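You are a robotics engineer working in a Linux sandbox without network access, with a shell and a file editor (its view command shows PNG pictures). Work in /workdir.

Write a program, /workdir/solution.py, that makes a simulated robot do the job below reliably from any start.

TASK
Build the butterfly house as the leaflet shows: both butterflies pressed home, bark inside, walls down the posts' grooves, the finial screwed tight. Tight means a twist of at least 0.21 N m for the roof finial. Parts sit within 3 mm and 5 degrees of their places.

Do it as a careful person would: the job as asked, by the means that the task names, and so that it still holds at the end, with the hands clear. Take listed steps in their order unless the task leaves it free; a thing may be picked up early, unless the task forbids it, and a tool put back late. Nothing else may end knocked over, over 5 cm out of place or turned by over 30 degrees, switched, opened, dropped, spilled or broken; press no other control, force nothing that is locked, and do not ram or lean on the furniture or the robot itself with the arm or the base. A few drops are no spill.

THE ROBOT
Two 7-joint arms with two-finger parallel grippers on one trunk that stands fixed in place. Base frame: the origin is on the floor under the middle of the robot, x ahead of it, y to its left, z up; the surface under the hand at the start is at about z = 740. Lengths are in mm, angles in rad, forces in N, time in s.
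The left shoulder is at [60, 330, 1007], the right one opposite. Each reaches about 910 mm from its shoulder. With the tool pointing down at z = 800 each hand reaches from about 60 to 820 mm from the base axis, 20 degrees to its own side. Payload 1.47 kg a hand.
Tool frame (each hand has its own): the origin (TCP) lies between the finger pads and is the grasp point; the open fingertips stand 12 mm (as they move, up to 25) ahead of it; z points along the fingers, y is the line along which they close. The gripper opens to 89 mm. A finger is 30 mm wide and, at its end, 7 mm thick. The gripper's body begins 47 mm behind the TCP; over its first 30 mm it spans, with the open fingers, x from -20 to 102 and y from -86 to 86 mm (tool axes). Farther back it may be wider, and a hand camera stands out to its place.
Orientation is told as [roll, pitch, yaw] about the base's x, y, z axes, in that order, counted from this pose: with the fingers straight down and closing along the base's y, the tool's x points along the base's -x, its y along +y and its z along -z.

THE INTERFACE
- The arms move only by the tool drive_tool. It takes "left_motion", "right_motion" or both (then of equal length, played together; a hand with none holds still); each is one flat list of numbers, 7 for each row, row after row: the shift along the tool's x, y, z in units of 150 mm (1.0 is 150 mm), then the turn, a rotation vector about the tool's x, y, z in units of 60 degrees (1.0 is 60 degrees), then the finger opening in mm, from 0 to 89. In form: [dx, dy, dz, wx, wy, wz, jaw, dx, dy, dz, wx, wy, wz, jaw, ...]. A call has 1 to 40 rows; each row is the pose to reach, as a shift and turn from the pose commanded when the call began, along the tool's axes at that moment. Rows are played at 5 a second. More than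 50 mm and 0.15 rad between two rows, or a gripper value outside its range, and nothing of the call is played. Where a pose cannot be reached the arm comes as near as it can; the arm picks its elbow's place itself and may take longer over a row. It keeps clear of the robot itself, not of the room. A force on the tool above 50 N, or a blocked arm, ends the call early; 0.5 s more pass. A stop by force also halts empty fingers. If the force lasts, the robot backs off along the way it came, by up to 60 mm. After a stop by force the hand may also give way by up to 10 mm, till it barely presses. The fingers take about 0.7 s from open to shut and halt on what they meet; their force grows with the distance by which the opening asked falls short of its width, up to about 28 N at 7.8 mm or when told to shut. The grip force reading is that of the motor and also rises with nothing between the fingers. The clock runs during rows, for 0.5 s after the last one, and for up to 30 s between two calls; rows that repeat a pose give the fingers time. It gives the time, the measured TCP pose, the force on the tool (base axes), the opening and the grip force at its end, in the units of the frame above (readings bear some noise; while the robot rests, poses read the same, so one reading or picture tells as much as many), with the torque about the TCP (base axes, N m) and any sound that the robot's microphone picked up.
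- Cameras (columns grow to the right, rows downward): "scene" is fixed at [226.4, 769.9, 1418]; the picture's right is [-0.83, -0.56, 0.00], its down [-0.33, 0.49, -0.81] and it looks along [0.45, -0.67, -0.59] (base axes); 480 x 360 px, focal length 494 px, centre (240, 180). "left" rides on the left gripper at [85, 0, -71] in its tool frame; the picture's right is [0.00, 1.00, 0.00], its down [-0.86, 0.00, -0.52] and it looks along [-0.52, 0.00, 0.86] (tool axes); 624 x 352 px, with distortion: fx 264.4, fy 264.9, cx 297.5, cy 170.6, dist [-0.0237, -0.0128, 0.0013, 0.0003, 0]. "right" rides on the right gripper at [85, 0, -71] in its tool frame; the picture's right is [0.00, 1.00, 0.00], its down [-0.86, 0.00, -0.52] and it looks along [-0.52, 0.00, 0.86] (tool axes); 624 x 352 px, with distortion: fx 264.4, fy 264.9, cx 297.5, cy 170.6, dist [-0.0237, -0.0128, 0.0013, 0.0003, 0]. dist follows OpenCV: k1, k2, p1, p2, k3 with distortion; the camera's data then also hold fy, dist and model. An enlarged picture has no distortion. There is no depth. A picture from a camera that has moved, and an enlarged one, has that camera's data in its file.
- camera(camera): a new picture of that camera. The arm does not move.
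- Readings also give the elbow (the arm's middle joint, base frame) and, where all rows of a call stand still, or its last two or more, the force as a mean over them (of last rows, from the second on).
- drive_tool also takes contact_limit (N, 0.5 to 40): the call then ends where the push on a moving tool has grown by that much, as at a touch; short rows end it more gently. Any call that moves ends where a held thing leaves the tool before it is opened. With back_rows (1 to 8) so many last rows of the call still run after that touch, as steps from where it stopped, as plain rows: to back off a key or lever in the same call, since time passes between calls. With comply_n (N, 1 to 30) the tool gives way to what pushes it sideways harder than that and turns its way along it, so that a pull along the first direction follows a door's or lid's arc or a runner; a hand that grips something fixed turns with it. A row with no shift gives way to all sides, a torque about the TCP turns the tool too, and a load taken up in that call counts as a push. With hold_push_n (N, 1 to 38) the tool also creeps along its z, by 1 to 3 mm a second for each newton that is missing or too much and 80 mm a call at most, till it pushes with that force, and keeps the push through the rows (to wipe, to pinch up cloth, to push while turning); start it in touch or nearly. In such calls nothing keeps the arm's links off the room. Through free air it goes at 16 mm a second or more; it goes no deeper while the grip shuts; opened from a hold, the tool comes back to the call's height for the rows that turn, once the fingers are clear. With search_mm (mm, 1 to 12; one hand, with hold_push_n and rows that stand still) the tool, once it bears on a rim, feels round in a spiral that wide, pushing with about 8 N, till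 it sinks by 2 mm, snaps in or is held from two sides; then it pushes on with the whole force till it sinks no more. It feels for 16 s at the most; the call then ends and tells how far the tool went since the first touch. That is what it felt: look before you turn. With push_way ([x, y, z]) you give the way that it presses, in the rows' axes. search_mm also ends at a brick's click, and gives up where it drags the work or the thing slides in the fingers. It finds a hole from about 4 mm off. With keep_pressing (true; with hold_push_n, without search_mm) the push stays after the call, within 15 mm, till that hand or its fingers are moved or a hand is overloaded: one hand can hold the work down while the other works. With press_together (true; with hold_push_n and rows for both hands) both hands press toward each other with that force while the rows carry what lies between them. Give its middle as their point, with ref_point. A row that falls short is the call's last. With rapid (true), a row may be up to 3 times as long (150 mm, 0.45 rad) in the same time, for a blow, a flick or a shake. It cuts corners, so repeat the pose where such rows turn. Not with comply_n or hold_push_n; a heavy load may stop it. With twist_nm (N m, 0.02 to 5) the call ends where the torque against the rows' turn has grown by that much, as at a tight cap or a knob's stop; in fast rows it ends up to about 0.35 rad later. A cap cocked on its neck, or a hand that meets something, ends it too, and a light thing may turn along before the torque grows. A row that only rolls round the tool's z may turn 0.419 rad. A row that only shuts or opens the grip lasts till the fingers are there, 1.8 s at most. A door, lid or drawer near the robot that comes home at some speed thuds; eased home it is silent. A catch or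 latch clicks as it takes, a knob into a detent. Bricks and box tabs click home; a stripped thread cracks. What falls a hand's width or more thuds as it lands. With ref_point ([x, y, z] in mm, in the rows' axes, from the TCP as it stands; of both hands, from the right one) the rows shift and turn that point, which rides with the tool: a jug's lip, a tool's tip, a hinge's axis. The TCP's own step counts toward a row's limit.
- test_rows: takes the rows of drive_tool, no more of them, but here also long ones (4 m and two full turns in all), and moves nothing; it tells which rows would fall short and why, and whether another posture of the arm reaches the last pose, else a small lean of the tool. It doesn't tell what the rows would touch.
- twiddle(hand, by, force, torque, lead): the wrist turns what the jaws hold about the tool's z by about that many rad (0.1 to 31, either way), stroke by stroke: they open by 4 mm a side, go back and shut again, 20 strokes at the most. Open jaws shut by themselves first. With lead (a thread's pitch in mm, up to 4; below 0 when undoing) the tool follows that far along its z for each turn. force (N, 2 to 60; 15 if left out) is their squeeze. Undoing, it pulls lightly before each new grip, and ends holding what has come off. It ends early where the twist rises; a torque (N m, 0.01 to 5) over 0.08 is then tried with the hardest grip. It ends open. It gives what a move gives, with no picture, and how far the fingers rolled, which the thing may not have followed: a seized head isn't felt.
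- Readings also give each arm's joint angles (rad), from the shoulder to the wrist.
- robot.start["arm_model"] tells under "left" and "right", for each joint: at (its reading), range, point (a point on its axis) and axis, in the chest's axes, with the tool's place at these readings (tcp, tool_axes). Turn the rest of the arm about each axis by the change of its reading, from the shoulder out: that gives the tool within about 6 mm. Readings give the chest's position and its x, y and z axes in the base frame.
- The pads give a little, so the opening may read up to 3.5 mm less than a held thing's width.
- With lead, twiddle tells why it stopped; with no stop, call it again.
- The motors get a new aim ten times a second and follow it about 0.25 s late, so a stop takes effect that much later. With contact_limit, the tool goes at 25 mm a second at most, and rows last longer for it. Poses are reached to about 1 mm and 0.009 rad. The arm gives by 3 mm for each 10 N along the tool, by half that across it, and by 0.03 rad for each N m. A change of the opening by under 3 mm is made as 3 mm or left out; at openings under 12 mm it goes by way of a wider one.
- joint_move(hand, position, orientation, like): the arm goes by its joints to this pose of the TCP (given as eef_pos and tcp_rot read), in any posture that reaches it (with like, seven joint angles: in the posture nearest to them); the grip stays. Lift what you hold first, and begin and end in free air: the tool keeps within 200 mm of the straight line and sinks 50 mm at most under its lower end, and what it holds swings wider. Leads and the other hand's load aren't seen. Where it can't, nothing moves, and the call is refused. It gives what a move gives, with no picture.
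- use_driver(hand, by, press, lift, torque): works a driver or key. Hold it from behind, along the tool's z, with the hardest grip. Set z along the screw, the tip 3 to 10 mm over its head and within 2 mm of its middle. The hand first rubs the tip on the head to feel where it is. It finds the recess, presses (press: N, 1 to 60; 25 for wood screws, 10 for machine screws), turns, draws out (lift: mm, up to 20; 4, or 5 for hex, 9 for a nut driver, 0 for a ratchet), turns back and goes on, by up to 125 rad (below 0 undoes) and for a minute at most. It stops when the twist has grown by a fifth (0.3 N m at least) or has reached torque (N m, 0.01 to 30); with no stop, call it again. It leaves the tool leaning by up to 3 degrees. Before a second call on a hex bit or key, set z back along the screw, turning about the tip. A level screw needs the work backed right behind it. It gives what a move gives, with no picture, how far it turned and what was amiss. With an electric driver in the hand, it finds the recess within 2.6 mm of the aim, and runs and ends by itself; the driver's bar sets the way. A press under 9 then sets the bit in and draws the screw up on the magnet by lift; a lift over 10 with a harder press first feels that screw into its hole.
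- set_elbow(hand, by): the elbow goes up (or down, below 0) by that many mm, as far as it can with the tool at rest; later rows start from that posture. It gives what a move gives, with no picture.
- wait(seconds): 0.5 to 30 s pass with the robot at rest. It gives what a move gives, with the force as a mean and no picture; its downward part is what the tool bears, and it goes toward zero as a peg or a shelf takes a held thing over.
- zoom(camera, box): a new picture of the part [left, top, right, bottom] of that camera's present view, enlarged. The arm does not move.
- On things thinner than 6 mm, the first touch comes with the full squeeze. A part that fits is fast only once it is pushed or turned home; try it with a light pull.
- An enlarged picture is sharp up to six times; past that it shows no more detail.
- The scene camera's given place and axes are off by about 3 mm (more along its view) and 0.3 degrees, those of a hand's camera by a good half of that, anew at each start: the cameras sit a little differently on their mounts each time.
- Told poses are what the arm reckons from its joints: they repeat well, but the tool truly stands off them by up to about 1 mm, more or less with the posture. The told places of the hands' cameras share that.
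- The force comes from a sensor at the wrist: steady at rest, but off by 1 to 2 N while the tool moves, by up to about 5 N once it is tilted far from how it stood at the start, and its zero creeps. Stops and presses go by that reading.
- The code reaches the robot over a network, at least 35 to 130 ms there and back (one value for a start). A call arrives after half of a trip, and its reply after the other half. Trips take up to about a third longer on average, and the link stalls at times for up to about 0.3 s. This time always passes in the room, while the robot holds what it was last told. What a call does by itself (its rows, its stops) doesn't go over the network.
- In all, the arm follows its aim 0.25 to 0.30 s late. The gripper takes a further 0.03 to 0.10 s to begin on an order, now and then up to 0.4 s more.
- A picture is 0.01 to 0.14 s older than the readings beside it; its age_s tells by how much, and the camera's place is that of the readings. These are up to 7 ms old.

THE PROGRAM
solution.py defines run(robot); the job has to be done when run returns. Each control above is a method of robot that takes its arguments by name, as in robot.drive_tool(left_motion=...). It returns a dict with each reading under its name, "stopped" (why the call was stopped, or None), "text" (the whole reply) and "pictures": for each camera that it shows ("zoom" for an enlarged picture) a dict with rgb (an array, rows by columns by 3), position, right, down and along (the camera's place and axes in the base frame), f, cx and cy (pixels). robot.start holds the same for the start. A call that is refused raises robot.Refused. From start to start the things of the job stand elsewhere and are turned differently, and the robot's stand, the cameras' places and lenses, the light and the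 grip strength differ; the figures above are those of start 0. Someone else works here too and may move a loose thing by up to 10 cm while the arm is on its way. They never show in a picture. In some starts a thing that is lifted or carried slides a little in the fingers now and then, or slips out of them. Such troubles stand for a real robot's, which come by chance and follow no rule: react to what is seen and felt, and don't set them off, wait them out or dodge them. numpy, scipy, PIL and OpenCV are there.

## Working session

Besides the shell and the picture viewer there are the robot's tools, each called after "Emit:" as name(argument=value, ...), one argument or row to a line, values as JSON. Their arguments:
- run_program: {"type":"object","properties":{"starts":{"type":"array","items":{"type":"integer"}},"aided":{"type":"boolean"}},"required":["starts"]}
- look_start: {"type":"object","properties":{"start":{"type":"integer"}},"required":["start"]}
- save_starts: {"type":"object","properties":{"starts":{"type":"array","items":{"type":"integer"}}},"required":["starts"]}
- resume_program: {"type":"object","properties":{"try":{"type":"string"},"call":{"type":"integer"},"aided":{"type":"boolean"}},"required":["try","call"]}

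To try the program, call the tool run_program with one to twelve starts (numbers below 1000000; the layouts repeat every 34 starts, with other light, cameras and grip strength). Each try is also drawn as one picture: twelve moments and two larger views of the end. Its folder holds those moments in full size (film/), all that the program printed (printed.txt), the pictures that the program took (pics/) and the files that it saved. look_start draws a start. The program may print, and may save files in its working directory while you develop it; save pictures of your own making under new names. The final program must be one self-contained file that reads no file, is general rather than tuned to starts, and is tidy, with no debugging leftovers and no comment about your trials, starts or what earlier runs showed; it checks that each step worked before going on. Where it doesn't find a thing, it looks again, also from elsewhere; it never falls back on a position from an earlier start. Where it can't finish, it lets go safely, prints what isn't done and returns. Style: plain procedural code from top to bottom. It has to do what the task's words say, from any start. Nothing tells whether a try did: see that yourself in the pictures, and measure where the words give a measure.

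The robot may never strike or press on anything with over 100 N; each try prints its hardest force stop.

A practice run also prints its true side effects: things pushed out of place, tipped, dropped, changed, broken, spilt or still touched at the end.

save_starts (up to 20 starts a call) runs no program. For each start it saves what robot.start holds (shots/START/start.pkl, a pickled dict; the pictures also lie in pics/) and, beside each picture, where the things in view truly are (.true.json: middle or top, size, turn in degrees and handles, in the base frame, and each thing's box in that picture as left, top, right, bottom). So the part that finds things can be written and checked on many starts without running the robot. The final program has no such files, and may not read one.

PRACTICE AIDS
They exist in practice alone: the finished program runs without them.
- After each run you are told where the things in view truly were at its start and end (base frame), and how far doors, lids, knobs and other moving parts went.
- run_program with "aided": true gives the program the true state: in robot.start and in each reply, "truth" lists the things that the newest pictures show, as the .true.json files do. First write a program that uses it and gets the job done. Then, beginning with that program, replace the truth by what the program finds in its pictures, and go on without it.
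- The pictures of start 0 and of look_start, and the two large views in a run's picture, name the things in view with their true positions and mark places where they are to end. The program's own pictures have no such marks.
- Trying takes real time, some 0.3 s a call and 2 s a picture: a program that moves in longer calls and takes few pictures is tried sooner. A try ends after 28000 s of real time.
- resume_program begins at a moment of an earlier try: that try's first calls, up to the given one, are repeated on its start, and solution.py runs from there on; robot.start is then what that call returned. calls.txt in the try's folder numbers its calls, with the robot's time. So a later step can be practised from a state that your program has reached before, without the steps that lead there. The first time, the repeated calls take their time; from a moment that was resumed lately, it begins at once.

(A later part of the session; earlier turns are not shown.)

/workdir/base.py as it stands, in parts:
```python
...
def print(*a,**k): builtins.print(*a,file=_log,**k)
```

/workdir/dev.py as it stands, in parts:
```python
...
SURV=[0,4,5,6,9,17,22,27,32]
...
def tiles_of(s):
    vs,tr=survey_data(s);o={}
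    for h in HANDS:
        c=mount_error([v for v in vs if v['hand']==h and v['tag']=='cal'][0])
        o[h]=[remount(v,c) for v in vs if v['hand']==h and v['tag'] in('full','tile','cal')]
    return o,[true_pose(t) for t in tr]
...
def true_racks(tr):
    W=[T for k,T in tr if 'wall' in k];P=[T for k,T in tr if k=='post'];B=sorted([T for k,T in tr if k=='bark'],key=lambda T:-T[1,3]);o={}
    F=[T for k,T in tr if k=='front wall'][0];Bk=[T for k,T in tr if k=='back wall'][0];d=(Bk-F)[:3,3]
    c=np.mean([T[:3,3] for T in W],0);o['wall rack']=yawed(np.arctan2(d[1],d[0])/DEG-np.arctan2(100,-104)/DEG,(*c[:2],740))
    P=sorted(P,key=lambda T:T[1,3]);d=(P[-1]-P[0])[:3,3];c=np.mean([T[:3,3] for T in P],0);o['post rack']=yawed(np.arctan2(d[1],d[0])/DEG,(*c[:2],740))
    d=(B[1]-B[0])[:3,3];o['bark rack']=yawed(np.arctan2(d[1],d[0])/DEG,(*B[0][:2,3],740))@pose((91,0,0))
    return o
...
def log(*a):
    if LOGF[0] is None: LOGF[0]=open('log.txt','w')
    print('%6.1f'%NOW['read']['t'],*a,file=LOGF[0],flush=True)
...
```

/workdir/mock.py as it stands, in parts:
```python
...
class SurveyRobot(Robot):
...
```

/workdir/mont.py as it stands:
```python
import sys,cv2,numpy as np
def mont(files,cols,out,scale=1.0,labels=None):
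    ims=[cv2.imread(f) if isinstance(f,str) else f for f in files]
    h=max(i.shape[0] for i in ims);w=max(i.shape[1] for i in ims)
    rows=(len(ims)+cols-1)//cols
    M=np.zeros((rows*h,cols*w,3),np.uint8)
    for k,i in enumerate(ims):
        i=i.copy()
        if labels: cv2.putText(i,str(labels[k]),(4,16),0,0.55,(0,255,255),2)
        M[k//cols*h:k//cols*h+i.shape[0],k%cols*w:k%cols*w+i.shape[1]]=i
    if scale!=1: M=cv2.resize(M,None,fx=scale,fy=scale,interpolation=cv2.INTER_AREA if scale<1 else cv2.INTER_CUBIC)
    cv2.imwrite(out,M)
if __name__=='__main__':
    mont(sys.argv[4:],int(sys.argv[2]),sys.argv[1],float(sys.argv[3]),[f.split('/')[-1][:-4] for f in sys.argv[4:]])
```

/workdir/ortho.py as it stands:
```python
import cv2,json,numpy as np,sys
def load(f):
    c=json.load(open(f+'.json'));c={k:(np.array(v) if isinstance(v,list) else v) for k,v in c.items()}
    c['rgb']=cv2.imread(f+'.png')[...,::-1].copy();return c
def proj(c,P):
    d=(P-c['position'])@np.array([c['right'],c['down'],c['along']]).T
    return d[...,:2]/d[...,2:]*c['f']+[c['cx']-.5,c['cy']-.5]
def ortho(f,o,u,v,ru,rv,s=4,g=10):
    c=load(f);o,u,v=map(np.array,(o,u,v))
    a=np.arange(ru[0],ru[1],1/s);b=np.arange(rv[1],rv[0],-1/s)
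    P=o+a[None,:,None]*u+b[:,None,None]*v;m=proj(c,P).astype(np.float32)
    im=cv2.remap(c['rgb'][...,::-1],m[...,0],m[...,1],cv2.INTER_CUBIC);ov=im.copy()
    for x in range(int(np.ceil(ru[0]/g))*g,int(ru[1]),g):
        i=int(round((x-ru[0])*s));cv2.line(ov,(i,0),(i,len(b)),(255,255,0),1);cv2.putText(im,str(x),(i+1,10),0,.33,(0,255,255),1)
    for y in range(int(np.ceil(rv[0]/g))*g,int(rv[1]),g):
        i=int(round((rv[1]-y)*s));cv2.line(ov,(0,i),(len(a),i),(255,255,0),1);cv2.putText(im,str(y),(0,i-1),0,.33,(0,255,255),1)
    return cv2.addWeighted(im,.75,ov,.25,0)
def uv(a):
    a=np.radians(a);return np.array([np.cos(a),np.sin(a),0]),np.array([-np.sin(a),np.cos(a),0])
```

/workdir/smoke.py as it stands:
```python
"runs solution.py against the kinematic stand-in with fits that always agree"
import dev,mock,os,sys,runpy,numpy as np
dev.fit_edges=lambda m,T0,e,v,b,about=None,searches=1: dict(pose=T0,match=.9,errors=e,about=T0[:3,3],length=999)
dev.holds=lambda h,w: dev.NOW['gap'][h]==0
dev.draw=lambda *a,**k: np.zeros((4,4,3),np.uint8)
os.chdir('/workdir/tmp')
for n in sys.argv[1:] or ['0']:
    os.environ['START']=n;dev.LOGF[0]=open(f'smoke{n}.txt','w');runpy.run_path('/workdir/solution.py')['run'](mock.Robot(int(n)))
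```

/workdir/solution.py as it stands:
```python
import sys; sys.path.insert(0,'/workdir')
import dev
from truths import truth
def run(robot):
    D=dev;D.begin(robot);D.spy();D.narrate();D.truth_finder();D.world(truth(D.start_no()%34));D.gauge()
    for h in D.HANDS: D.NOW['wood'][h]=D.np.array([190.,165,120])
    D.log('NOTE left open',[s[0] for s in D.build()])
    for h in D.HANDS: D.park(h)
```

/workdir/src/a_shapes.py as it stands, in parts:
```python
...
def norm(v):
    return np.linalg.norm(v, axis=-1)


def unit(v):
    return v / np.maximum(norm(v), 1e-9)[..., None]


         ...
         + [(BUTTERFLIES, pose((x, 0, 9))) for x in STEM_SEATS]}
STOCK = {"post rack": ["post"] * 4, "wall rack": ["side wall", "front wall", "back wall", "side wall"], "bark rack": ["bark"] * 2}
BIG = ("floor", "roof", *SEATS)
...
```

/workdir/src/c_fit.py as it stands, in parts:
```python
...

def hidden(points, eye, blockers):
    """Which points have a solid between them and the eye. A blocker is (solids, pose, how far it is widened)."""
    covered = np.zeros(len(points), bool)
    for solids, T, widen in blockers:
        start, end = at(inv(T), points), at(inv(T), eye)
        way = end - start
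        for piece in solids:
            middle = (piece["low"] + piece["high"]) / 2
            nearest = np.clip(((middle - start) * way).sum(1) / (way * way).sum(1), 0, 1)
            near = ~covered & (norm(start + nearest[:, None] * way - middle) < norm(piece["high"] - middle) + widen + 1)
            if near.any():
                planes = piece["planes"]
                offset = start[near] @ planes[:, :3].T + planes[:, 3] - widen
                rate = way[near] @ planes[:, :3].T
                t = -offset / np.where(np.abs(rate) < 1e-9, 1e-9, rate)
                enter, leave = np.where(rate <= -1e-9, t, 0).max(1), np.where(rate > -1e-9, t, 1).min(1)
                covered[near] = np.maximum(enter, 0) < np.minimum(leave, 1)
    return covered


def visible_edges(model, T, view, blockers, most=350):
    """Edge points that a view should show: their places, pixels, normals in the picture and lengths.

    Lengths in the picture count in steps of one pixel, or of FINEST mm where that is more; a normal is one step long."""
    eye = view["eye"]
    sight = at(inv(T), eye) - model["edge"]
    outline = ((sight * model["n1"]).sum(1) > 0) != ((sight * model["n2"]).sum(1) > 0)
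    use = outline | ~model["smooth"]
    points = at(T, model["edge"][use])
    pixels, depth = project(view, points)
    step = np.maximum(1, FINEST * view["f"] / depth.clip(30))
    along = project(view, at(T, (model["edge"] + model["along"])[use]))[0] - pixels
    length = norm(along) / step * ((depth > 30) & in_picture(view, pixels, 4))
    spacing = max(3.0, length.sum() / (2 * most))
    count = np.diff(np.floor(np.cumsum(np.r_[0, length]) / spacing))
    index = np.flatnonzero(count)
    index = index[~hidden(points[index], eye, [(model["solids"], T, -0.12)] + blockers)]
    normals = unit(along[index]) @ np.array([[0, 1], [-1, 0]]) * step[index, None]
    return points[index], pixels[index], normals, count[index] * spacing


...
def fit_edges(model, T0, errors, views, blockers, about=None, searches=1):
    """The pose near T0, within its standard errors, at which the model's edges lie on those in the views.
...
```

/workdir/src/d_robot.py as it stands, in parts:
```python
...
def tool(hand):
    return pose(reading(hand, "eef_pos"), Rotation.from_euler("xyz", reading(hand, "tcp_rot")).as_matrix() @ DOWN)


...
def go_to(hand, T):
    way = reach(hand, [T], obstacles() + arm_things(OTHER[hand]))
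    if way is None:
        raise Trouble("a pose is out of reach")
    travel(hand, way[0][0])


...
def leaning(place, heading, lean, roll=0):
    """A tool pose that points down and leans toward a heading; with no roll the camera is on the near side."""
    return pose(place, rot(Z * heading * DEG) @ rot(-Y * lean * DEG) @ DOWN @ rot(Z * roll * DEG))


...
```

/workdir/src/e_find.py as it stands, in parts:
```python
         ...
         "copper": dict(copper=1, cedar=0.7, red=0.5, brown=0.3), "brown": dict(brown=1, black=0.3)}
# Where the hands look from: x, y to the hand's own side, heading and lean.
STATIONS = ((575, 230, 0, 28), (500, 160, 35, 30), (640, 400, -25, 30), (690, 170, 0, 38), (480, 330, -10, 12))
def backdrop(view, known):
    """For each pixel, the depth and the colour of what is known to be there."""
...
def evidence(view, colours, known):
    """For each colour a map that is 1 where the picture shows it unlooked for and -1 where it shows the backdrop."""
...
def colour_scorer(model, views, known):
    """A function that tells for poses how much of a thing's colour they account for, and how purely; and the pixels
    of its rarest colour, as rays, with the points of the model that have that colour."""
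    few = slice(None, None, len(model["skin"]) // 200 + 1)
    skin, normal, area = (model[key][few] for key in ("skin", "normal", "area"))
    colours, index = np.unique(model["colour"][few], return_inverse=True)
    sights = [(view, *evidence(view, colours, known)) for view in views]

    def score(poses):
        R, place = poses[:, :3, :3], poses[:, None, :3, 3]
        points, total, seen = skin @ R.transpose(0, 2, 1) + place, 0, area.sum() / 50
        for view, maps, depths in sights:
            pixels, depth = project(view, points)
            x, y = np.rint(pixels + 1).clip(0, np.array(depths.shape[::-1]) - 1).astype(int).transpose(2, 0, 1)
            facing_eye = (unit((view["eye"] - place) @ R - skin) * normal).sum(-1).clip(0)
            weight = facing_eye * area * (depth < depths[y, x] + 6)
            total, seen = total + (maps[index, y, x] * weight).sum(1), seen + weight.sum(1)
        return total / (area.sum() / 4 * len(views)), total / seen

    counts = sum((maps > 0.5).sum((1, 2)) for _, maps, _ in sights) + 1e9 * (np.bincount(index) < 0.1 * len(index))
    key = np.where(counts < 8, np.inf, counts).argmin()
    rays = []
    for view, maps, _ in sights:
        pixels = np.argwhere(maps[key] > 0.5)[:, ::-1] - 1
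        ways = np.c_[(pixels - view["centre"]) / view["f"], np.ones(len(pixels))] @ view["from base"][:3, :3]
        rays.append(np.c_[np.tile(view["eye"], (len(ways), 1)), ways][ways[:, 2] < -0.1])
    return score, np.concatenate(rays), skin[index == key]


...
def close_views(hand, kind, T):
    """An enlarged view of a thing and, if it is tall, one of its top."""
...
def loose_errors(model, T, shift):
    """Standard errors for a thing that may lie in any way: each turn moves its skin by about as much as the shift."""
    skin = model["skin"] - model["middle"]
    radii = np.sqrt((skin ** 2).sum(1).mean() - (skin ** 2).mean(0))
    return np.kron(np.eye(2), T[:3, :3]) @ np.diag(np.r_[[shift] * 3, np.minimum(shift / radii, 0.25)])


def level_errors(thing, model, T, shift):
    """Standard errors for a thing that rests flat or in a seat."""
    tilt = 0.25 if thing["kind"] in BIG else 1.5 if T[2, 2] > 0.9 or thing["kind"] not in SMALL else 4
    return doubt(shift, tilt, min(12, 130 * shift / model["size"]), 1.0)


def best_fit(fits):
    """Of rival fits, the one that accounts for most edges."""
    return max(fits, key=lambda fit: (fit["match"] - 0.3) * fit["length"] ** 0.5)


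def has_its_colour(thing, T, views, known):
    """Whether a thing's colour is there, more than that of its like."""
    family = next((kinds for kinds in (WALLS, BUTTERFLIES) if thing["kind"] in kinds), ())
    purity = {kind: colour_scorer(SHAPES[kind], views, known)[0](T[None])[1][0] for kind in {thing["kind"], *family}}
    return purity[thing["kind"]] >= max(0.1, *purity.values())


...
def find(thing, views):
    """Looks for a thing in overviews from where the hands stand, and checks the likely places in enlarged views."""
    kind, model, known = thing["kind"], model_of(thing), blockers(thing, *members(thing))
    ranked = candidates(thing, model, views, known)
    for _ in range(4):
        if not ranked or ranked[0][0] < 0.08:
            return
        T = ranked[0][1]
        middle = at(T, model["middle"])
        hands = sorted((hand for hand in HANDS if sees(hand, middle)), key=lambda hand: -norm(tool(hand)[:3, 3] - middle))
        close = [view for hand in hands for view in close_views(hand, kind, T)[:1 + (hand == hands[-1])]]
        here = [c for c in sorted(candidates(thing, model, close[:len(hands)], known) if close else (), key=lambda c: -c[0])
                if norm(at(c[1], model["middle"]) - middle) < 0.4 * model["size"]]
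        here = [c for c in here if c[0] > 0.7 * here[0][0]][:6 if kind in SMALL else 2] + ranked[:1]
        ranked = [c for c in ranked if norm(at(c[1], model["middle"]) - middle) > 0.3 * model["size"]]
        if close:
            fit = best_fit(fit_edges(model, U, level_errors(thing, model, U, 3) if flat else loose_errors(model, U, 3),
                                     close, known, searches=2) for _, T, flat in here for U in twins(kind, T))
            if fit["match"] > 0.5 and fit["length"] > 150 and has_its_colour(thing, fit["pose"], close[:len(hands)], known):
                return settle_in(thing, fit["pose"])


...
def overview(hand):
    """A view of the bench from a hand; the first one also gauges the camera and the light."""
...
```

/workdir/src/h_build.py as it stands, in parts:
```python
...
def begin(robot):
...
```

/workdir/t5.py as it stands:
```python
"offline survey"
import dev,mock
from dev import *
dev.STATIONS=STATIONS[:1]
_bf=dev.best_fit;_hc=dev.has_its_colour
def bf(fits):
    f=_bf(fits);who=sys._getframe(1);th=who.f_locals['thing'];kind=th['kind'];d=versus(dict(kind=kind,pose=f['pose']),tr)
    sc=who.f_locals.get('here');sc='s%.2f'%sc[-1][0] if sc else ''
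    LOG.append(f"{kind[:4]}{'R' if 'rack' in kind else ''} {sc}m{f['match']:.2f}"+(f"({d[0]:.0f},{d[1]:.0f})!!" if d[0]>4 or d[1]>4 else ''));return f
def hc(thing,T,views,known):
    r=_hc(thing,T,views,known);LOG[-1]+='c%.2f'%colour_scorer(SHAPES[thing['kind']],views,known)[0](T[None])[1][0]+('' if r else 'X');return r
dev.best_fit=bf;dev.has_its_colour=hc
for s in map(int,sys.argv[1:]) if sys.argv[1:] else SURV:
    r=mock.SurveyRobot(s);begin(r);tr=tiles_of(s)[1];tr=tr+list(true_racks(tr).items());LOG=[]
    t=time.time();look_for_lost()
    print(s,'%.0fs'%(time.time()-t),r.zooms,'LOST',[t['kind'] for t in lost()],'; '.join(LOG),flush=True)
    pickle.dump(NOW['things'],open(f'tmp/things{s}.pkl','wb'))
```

```bash
cd /workdir && python3 - <<'E'
p='/workdir/src/e_find.py';s=open(p).read()
s=s.replace('''    sights = [(view, *evidence(view, colours, known)) for view in views]
''','''    sights = [(view, *evidence(view, colours, known)) for view in views]
    if "bare" not in model:
        covered = hidden(np.tile(skin, (len(BEARINGS), 1)), np.repeat(BEARINGS * 2000, len(skin), 0), [(model["solids"], np.eye(4), -0.1)])
        model["bare"] = ~covered.reshape(len(BEARINGS), -1) | (BEARINGS @ normal.T < 0.02)
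''')
s=s.replace('''            facing_eye = (unit((view["eye"] - place) @ R - skin) * normal).sum(-1).clip(0)
            weight = facing_eye * area * (depth < depths[y, x] + 6)
''','''            toward = unit((view["eye"] - place) @ R - skin)
            weight = (toward * normal).sum(-1).clip(0) * area * (depth < depths[y, x] + 6) \\
                * model["bare"][(toward.mean(1) @ BEARINGS.T).argmax(1)]
''')
s=s.replace('''# Where the hands look from:''','''BEARINGS = np.array([(np.sqrt(1 - z * z) * np.cos(2.4 * k), np.sqrt(1 - z * z) * np.sin(2.4 * k), z)
                     for k, z in enumerate(np.linspace(-0.997, 0.997, 300))])
# Where the hands look from:''')
s=s.replace("max(0.1, *purity.values())","max(-0.1, *purity.values())")
s=s.replace('''            fit = best_fit(fit_edges(model, U, level_errors(thing, model, U, 3) if flat else loose_errors(model, U, 3),
                                     close, known, searches=2) for _, T, flat in here for U in twins(kind, T))
''','''            fit = best_fit(fit_edges(model, U, level_errors(thing, model, U, shift) if flat else loose_errors(model, U, shift),
                                     close, known, searches=2)
                           for _, T, flat in here for U in twins(kind, T) for shift in (3, 8)[:1 + (kind in BIG)])
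''')
open(p,'w').write(s)
p='/workdir/src/a_shapes.py';s=open(p).read()
s=s.replace('''STOCK = {"post rack": ["post"] * 4, "wall rack": ["side wall", "front wall", "back wall", "side wall"], "bark rack": ["bark"] * 2}''','''STOCK = {"wall rack": ["side wall", "front wall", "back wall", "side wall"], "bark rack": ["bark"] * 2, "post rack": ["post"] * 4}''')
open(p,'w').write(s)
p='/workdir/src/c_fit.py';s=open(p).read()
print(s[s.index('def hidden'):s.index('def visible_edges')].count('eye'))
E
export OMP_NUM_THREADS=1; timeout 560 python3 t5.py 2>&1 | tail -12 | sed -E 's/(side|back|fron|bark|post) m0\.[6-9][0-9]c[-0-9.]*; //g'
```

```text
3
0 29s 38 LOST [] floo s1.51m0.92c0.87; wallR s0.42m0.78c0.59; barkR s0.67m0.87c0.39; postR s0.20m0.85c0.17; roof s1.37m0.83c0.90; oran s0.25m0.79c0.64; blue s0.28m0.78c0.57; cup s0.65m0.83c0.55; fini s0.57m0.72c0.74
4 50s 57 LOST ['post', 'post'] floo s1.61m0.89c0.90; wallR s0.51m0.75c0.65; barkR s0.63m0.83c0.40; postR s0.19m0.28(43,47)!!; postR s0.12m0.62c0.13; post m0.86c-0.15X; post m0.92c-0.11X; post s0.61m0.08(382,96)!!; post s0.61m0.18(435,108)!!; post s0.58m0.26(421,93)!!; post s0.09m0.87c-0.20X; post s0.75m0.10(120,89)!!; post s0.62m0.06(378,95)!!; post s0.09m0.87c-0.20X; post s0.09m0.93c-0.12X; roof s1.29m0.87c0.91; oran s0.32m0.82c0.54; blue s0.21m0.80c0.53; cup s0.39m0.83c0.67; fini s0.43m0.78c0.74
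5 29s 33 LOST ['post rack'] floo s1.58m0.93c0.90; wallR s0.32m0.67c0.26; barkR s0.73m0.84c0.39; postR s0.19m0.15(238,20)!!; postR s0.18m0.20(295,20)!!; postR s0.10m0.18(180,19)!!; roof s1.35m0.85c0.91; oran s0.26m0.77c0.62; blue s0.57m0.84c0.48; cup s0.73m0.84c0.69; fini s0.76m0.75c0.74
6 30s 38 LOST [] floo s1.48m0.90c0.85; wallR s0.69m0.80c0.61; side m0.76(5,2)!!c0.56; fron m0.83(5,2)!!c0.40; barkR s0.63m0.86c0.73; postR s0.34m0.82c0.30; roof s1.03m0.91c0.93; oran s0.28m0.80c0.56; blue s0.35m0.82c0.31; cup s0.74m0.84c0.59; fini s0.38m0.67c0.60
9 31s 39 LOST [] floo s1.57m0.92(4,0)!!c0.88; wallR s0.43m0.71(6,2)!!c0.39; side m0.68(6,2)!!c0.68; fron m0.72(5,2)!!c0.57; back m0.68(5,2)!!c0.79; barkR s0.62m0.79c0.40; postR s0.32m0.72c0.20; roof s1.34m0.88c0.92; oran s0.21m0.81c0.51; blue s0.27m0.78c0.63; cup s0.40m0.81c0.82; fini s0.41m0.69c0.70
17 30s 34 LOST ['post rack'] floo s1.57m0.90c0.90; wallR s0.37m0.76c0.36; barkR s0.75m0.88c0.39; postR s0.13m0.26(45,31)!!; postR s0.11m0.20(97,42)!!; postR s0.11m0.25(31,69)!!; roof s1.39m0.89c0.90; oran s0.29m0.77c0.35; blue s0.20m0.21(637,162)!!; blue s0.19m0.72c0.54; cup s0.39m0.79c0.71; fini s0.54m0.72c0.50
22 26s 37 LOST ['orange butterfly'] floo s1.55m0.91c0.88; wallR s0.43m0.70c0.21; barkR s0.64m0.79c0.45; postR s0.34m0.87c0.43; roof s0.90m0.91c0.91; blue s0.49m0.79c0.43; cup s0.75m0.82c0.60; fini s0.44m0.69c0.77
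27 29s 37 LOST [] floo s1.59m0.93c0.90; wallR s0.56m0.76c0.43; side m0.75(2,4)!!c0.82; barkR s0.69m0.81c0.42; postR s0.35m0.79c0.24; roof s1.20m0.88c0.94; oran s0.23m0.76c0.60; blue s0.17m0.77c0.58; cup s0.31m0.75c0.70; fini s0.45m0.74c0.80
32 30s 38 LOST [] floo s1.59m0.90c0.90; wallR s0.53m0.78c0.64; barkR s0.67m0.88c0.38; postR s0.24m0.61c0.15; roof s1.35m0.86c0.88; oran s0.27m0.84c0.68; blue s0.23m0.84c0.33; cup s0.37m0.91c0.65; fini s0.74m0.74c0.61
```

```bash
cd /workdir && cat tmp/t6.txt | cut -c1-150; cat > t17.py <<'E'
"tints of posts and rack in the survey views"
import dev,mock
from dev import *
ims=[]
for s in SURV:
    r=mock.SurveyRobot(s);begin(r);tr=tiles_of(s)[1];R=true_racks(tr)
    for h in HANDS: go_to(h,leaning((575,SIDE[h]*230,1150),0,28,180))
    for h in HANDS: overview(h)
    T=R['post rack'];h=min(HANDS,key=lambda h:norm(tool(h)[:3,3]-T[:3,3]))
    v=close_views(h,'post rack',T)[0]
    known=[(SHAPES[k]['solids'],U,0) for k,U in tr if k=='post']+[(SHAPES['post rack']['solids'],T,0)]
    d,c=backdrop(v,known);lg=np.log((v['smooth']+10)/(NOW['wood'][h]+10));tint=np.stack([lg.mean(-1),lg[...,0]-lg[...,1],lg[...,1]-lg[...,2]],-1)
    o=[]
    for name in('ivory','slate','wood'):
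        m=cv2.erode((c==name).astype(np.uint8),np.ones((11,11)))>0
        o.append(name+' '+' '.join(str(np.percentile(tint[m][:,k],(10,50,90)).round(2)) for k in range(3)))
    print(s,h[0],NOW['wood'][h].round(),*o[:2],sep=' | ')
    if s in(4,5,17):
        e=evidence(v,['ivory','slate'],[])[0][:,1:-1,1:-1];ims.append(np.hstack([v['rgb'][...,::-1],(np.dstack([e[1],e[0],e[0]*0-1])*127+128).clip(0,255).astype(np.uint8)]))
cv2.imwrite('tmp/a.png',np.vstack(ims))
E
OMP_NUM_THREADS=1 python3 t17.py
```

```text
4 54s [3, 0] [530  25  90] ['ora', 'flo'] bl:r40>r20 ba:r35 ba:l35 fi:r60>r45>r0
5 52s [3, 1, 0] [530 115  90] ['flo'] or:r60>r0 bl:r40>r20 ba:l35 ba:l35 si:l40 fr:l20>l0 fi:r70>l45>l0
6 116s [5, 1, 1, 1, 1, 1, 1, 0] [530 -65 120] ['blu', 'flo'] or:r40>r0 ba:r35 ba:r35 si:r40 fi:r60>r45>r0
7 58s [4, 1, 0] [560  70  90] ['blu', 'flo'] or:r90>r20>r0 ba:r35 ba:r0>l35 fi:l45>r0
8 43s [2, 0] [550  -5 -90] ['fin', 'blu', 'flo'] or:l80>r20>r0 bl:l110>r40>r0 ba:r50 ba:r35 si:l40>l0 ba:l20>l0
9 45s [3, 0] [550  55 -90] ['ora', 'flo'] bl:r60>r0 ba:l35 ba:r35 si:l20>l0 ba:l20>l0 fi:r110>l45>l0
10 24s [0] [532  34 122] [] or:r100>r20>r0 bl:r60>r20 ba:r35 ba:r35 fi:r45>r0
11 41s [3, 0] [560  10  90] ['fin', 'ora', 'flo'] bl:r80>r20 ba:r35 ba:r0>l35 si:l40 fr:l20>l0 fi:l45>l0
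12 204s [1, 2, 2, 2, 1, 1, 2, 1, 2, 2, 1, 1, 1] [570 -50  90] ['flo'] or:r40>r0 bl:r90>r20>r0 ba:r35 ba:l35 FRONT WALL fi:r70>r45>r0
13 62s [1, 1, 0] [550  55 -90] ['flo'] or:r20>r0 bl:r20>r0 ba:r50 ba:r35 si:l20>l0 fi:l45>r30>r0
0 | l | [158. 126.  93.] | ivory [-0.36  0.07  0.36] [-0.11 -0.08 -0.05] [-0.16 -0.09 -0.04] | slate [-0.57 -0.41 -0.28] [-0.25 -0.23 -0.22] [-0.26 -0.25 -0.23]
4 | l | [162. 135. 100.] | ivory [-0.16 -0.03  0.43] [-0.11 -0.06 -0.04] [-0.17 -0.04 -0.02] | slate [-0.55 -0.42 -0.26] [-0.22 -0.21 -0.21] [-0.24 -0.23 -0.22]
5 | l | [130.  98.  65.] | ivory [-0.27  0.02  0.5 ] [-0.14 -0.1  -0.05] [-0.18 -0.11 -0.05] | slate [-0.44 -0.35 -0.21] [-0.26 -0.25 -0.23] [-0.28 -0.27 -0.25]
6 | l | [161. 129.  92.] | ivory [-0.12  0.07  0.46] [-0.1  -0.08 -0.04] [-0.18 -0.13 -0.06] | slate [-0.6  -0.42 -0.25] [-0.21 -0.2  -0.19] [-0.26 -0.25 -0.24]
9 | l | [199. 162. 114.] | ivory [-0.18  0.18  0.39] [-0.15 -0.1  -0.04] [-0.18 -0.16 -0.08] | slate [-0.48 -0.32 -0.23] [-0.21 -0.2  -0.18] [-0.26 -0.25 -0.24]
17 | l | [141. 118.  93.] | ivory [-0.19 -0.03  0.45] [-0.12 -0.06 -0.04] [-0.15 -0.05 -0.02] | slate [-0.7  -0.38 -0.22] [-0.24 -0.23 -0.21] [-0.25 -0.24 -0.21]
22 | l | [129. 108.  81.] | ivory [-0.33  0.05  0.4 ] [-0.1  -0.09 -0.07] [-0.19 -0.16 -0.1 ] | slate [-0.52 -0.41 -0.3 ] [-0.23 -0.21 -0.2 ] [-0.28 -0.27 -0.25]
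27 | l | [119. 105.  78.] | ivory [-0.19  0.18  0.46] [-0.1  -0.08 -0.06] [-0.2  -0.14 -0.1 ] | slate [-0.53 -0.4  -0.31] [-0.23 -0.22 -0.2 ] [-0.29 -0.28 -0.26]
32 | l | [171. 137. 100.] | ivory [-0.2   0.05  0.53] [-0.14 -0.06 -0.04] [-0.17 -0.05 -0.03] | slate [-0.45 -0.36 -0.23] [-0.22 -0.21 -0.2 ] [-0.24 -0.23 -0.22]
```

View /workdir/tmp/a.png

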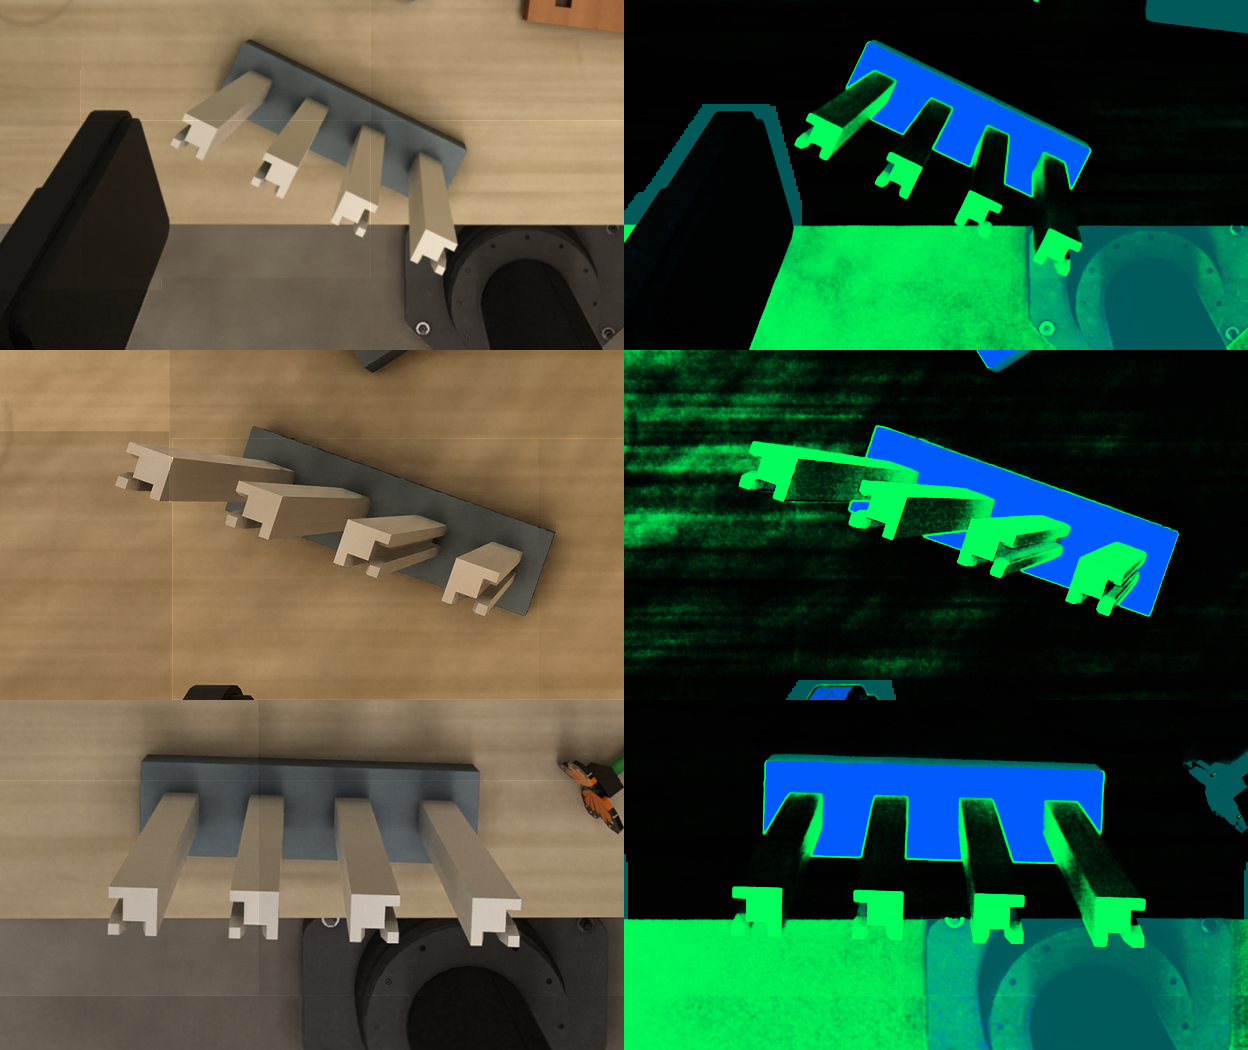

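```bash
cd /workdir; ls; wc -l src/*.py dev.py mock.py smoke.py; cat tmp/t6.txt | tail -80
```

```text
__pycache__
base.py
dev.py
kin.py
kin0.py
lay.py
mock.py
mont.py
ortho.py
pics
probe.py
runs
seg.sh
shots
show.sh
smoke.py
solution.py
src
start0
t1.py
t10.py
t11.py
t12.py
t13.py
t14.py
t15.py
t17.py
t2.py
t3.py
t4.py
t5.py
t6.py
t7.py
t8.py
t9.py
tmp
truths.py
   337 src/a_shapes.py
   216 src/b_arms.py
   192 src/c_fit.py
   228 src/d_robot.py
   361 src/e_find.py
   216 src/f_plan.py
   311 src/g_hands.py
   194 src/h_build.py
   158 dev.py
    56 mock.py
     8 smoke.py
  2277 total
4 54s [3, 0] [530  25  90] ['ora', 'flo'] bl:r40>r20 ba:r35 ba:l35 fi:r60>r45>r0
5 52s [3, 1, 0] [530 115  90] ['flo'] or:r60>r0 bl:r40>r20 ba:l35 ba:l35 si:l40 fr:l20>l0 fi:r70>l45>l0
6 116s [5, 1, 1, 1, 1, 1, 1, 0] [530 -65 120] ['blu', 'flo'] or:r40>r0 ba:r35 ba:r35 si:r40 fi:r60>r45>r0
7 58s [4, 1, 0] [560  70  90] ['blu', 'flo'] or:r90>r20>r0 ba:r35 ba:r0>l35 fi:l45>r0
8 43s [2, 0] [550  -5 -90] ['fin', 'blu', 'flo'] or:l80>r20>r0 bl:l110>r40>r0 ba:r50 ba:r35 si:l40>l0 ba:l20>l0
9 45s [3, 0] [550  55 -90] ['ora', 'flo'] bl:r60>r0 ba:l35 ba:r35 si:l20>l0 ba:l20>l0 fi:r110>l45>l0
10 24s [0] [532  34 122] [] or:r100>r20>r0 bl:r60>r20 ba:r35 ba:r35 fi:r45>r0
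11 41s [3, 0] [560  10  90] ['fin', 'ora', 'flo'] bl:r80>r20 ba:r35 ba:r0>l35 si:l40 fr:l20>l0 fi:l45>l0
12 204s [1, 2, 2, 2, 1, 1, 2, 1, 2, 2, 1, 1, 1] [570 -50  90] ['flo'] or:r40>r0 bl:r90>r20>r0 ba:r35 ba:l35 FRONT WALL fi:r70>r45>r0
13 62s [1, 1, 0] [550  55 -90] ['flo'] or:r20>r0 bl:r20>r0 ba:r50 ba:r35 si:l20>l0 fi:l45>r30>r0
14 48s [6, 0] [530 -20  90] ['ora', 'flo'] bl:r60>r0 ba:r35 ba:l35 fi:r90>r45>r0
15 28s [0] [ 543  -13 -178] [] or:r90>r20>r0 bl:r60>r0 ba:r45 ba:l35 si:l40 ba:l20>l0 fi:r110>l45>l0
16 45s [1, 1, 0] [530  -5 100] ['fin', 'flo'] or:r60>r0 bl:l60>r0 ba:r35 ba:r35 fi:l45>l0
17 42s [6, 0] [610 130  90] ['flo'] cu:r0>l0 or:r80>l20 bl:r60>l0 ba:r35 ba:l35 fi:r70>r45>l0
18 41s [1, 0] [530 130  90] ['flo'] or:r40>l0 bl:r60>l20 ba:r35 ba:l45 fi:r90>r45>l0
19 54s [3, 1, 0] [560 130 -90] ['ora', 'flo'] bl:r20>r0 ba:r50 ba:l35 fi:r70>r45>l0
20 42s [3, 0] [550  70 -90] ['flo'] or:r20>r0 bl:r60>r0 ba:r50 ba:r35 ba:l20>l0 fi:r60>r45>r0
21 34s [5, 0] [550 115 -90] ['fin', 'flo'] or:r40>r0 bl:r40>r0 ba:r45 ba:r35 ba:l20>l0 fi:l45>l0
22 26s [4, 0] [530 -20  90] ['blu', 'flo'] or:r40>r0 ba:r35 ba:r35 si:l40 fr:l20>l0 fi:r45>r0
23 42s [1, 0] [530 100  90] ['flo'] or:l20>r0 bl:r40>l0 ba:r35 ba:l35 fi:l70>l45>l0
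24 59s [3, 1, 1, 0] [550 160 -90] ['flo'] or:r60>r20 bl:r60>r0 ba:r50 ba:r35 ba:l20>l0 fi:r90>r45>l0
```

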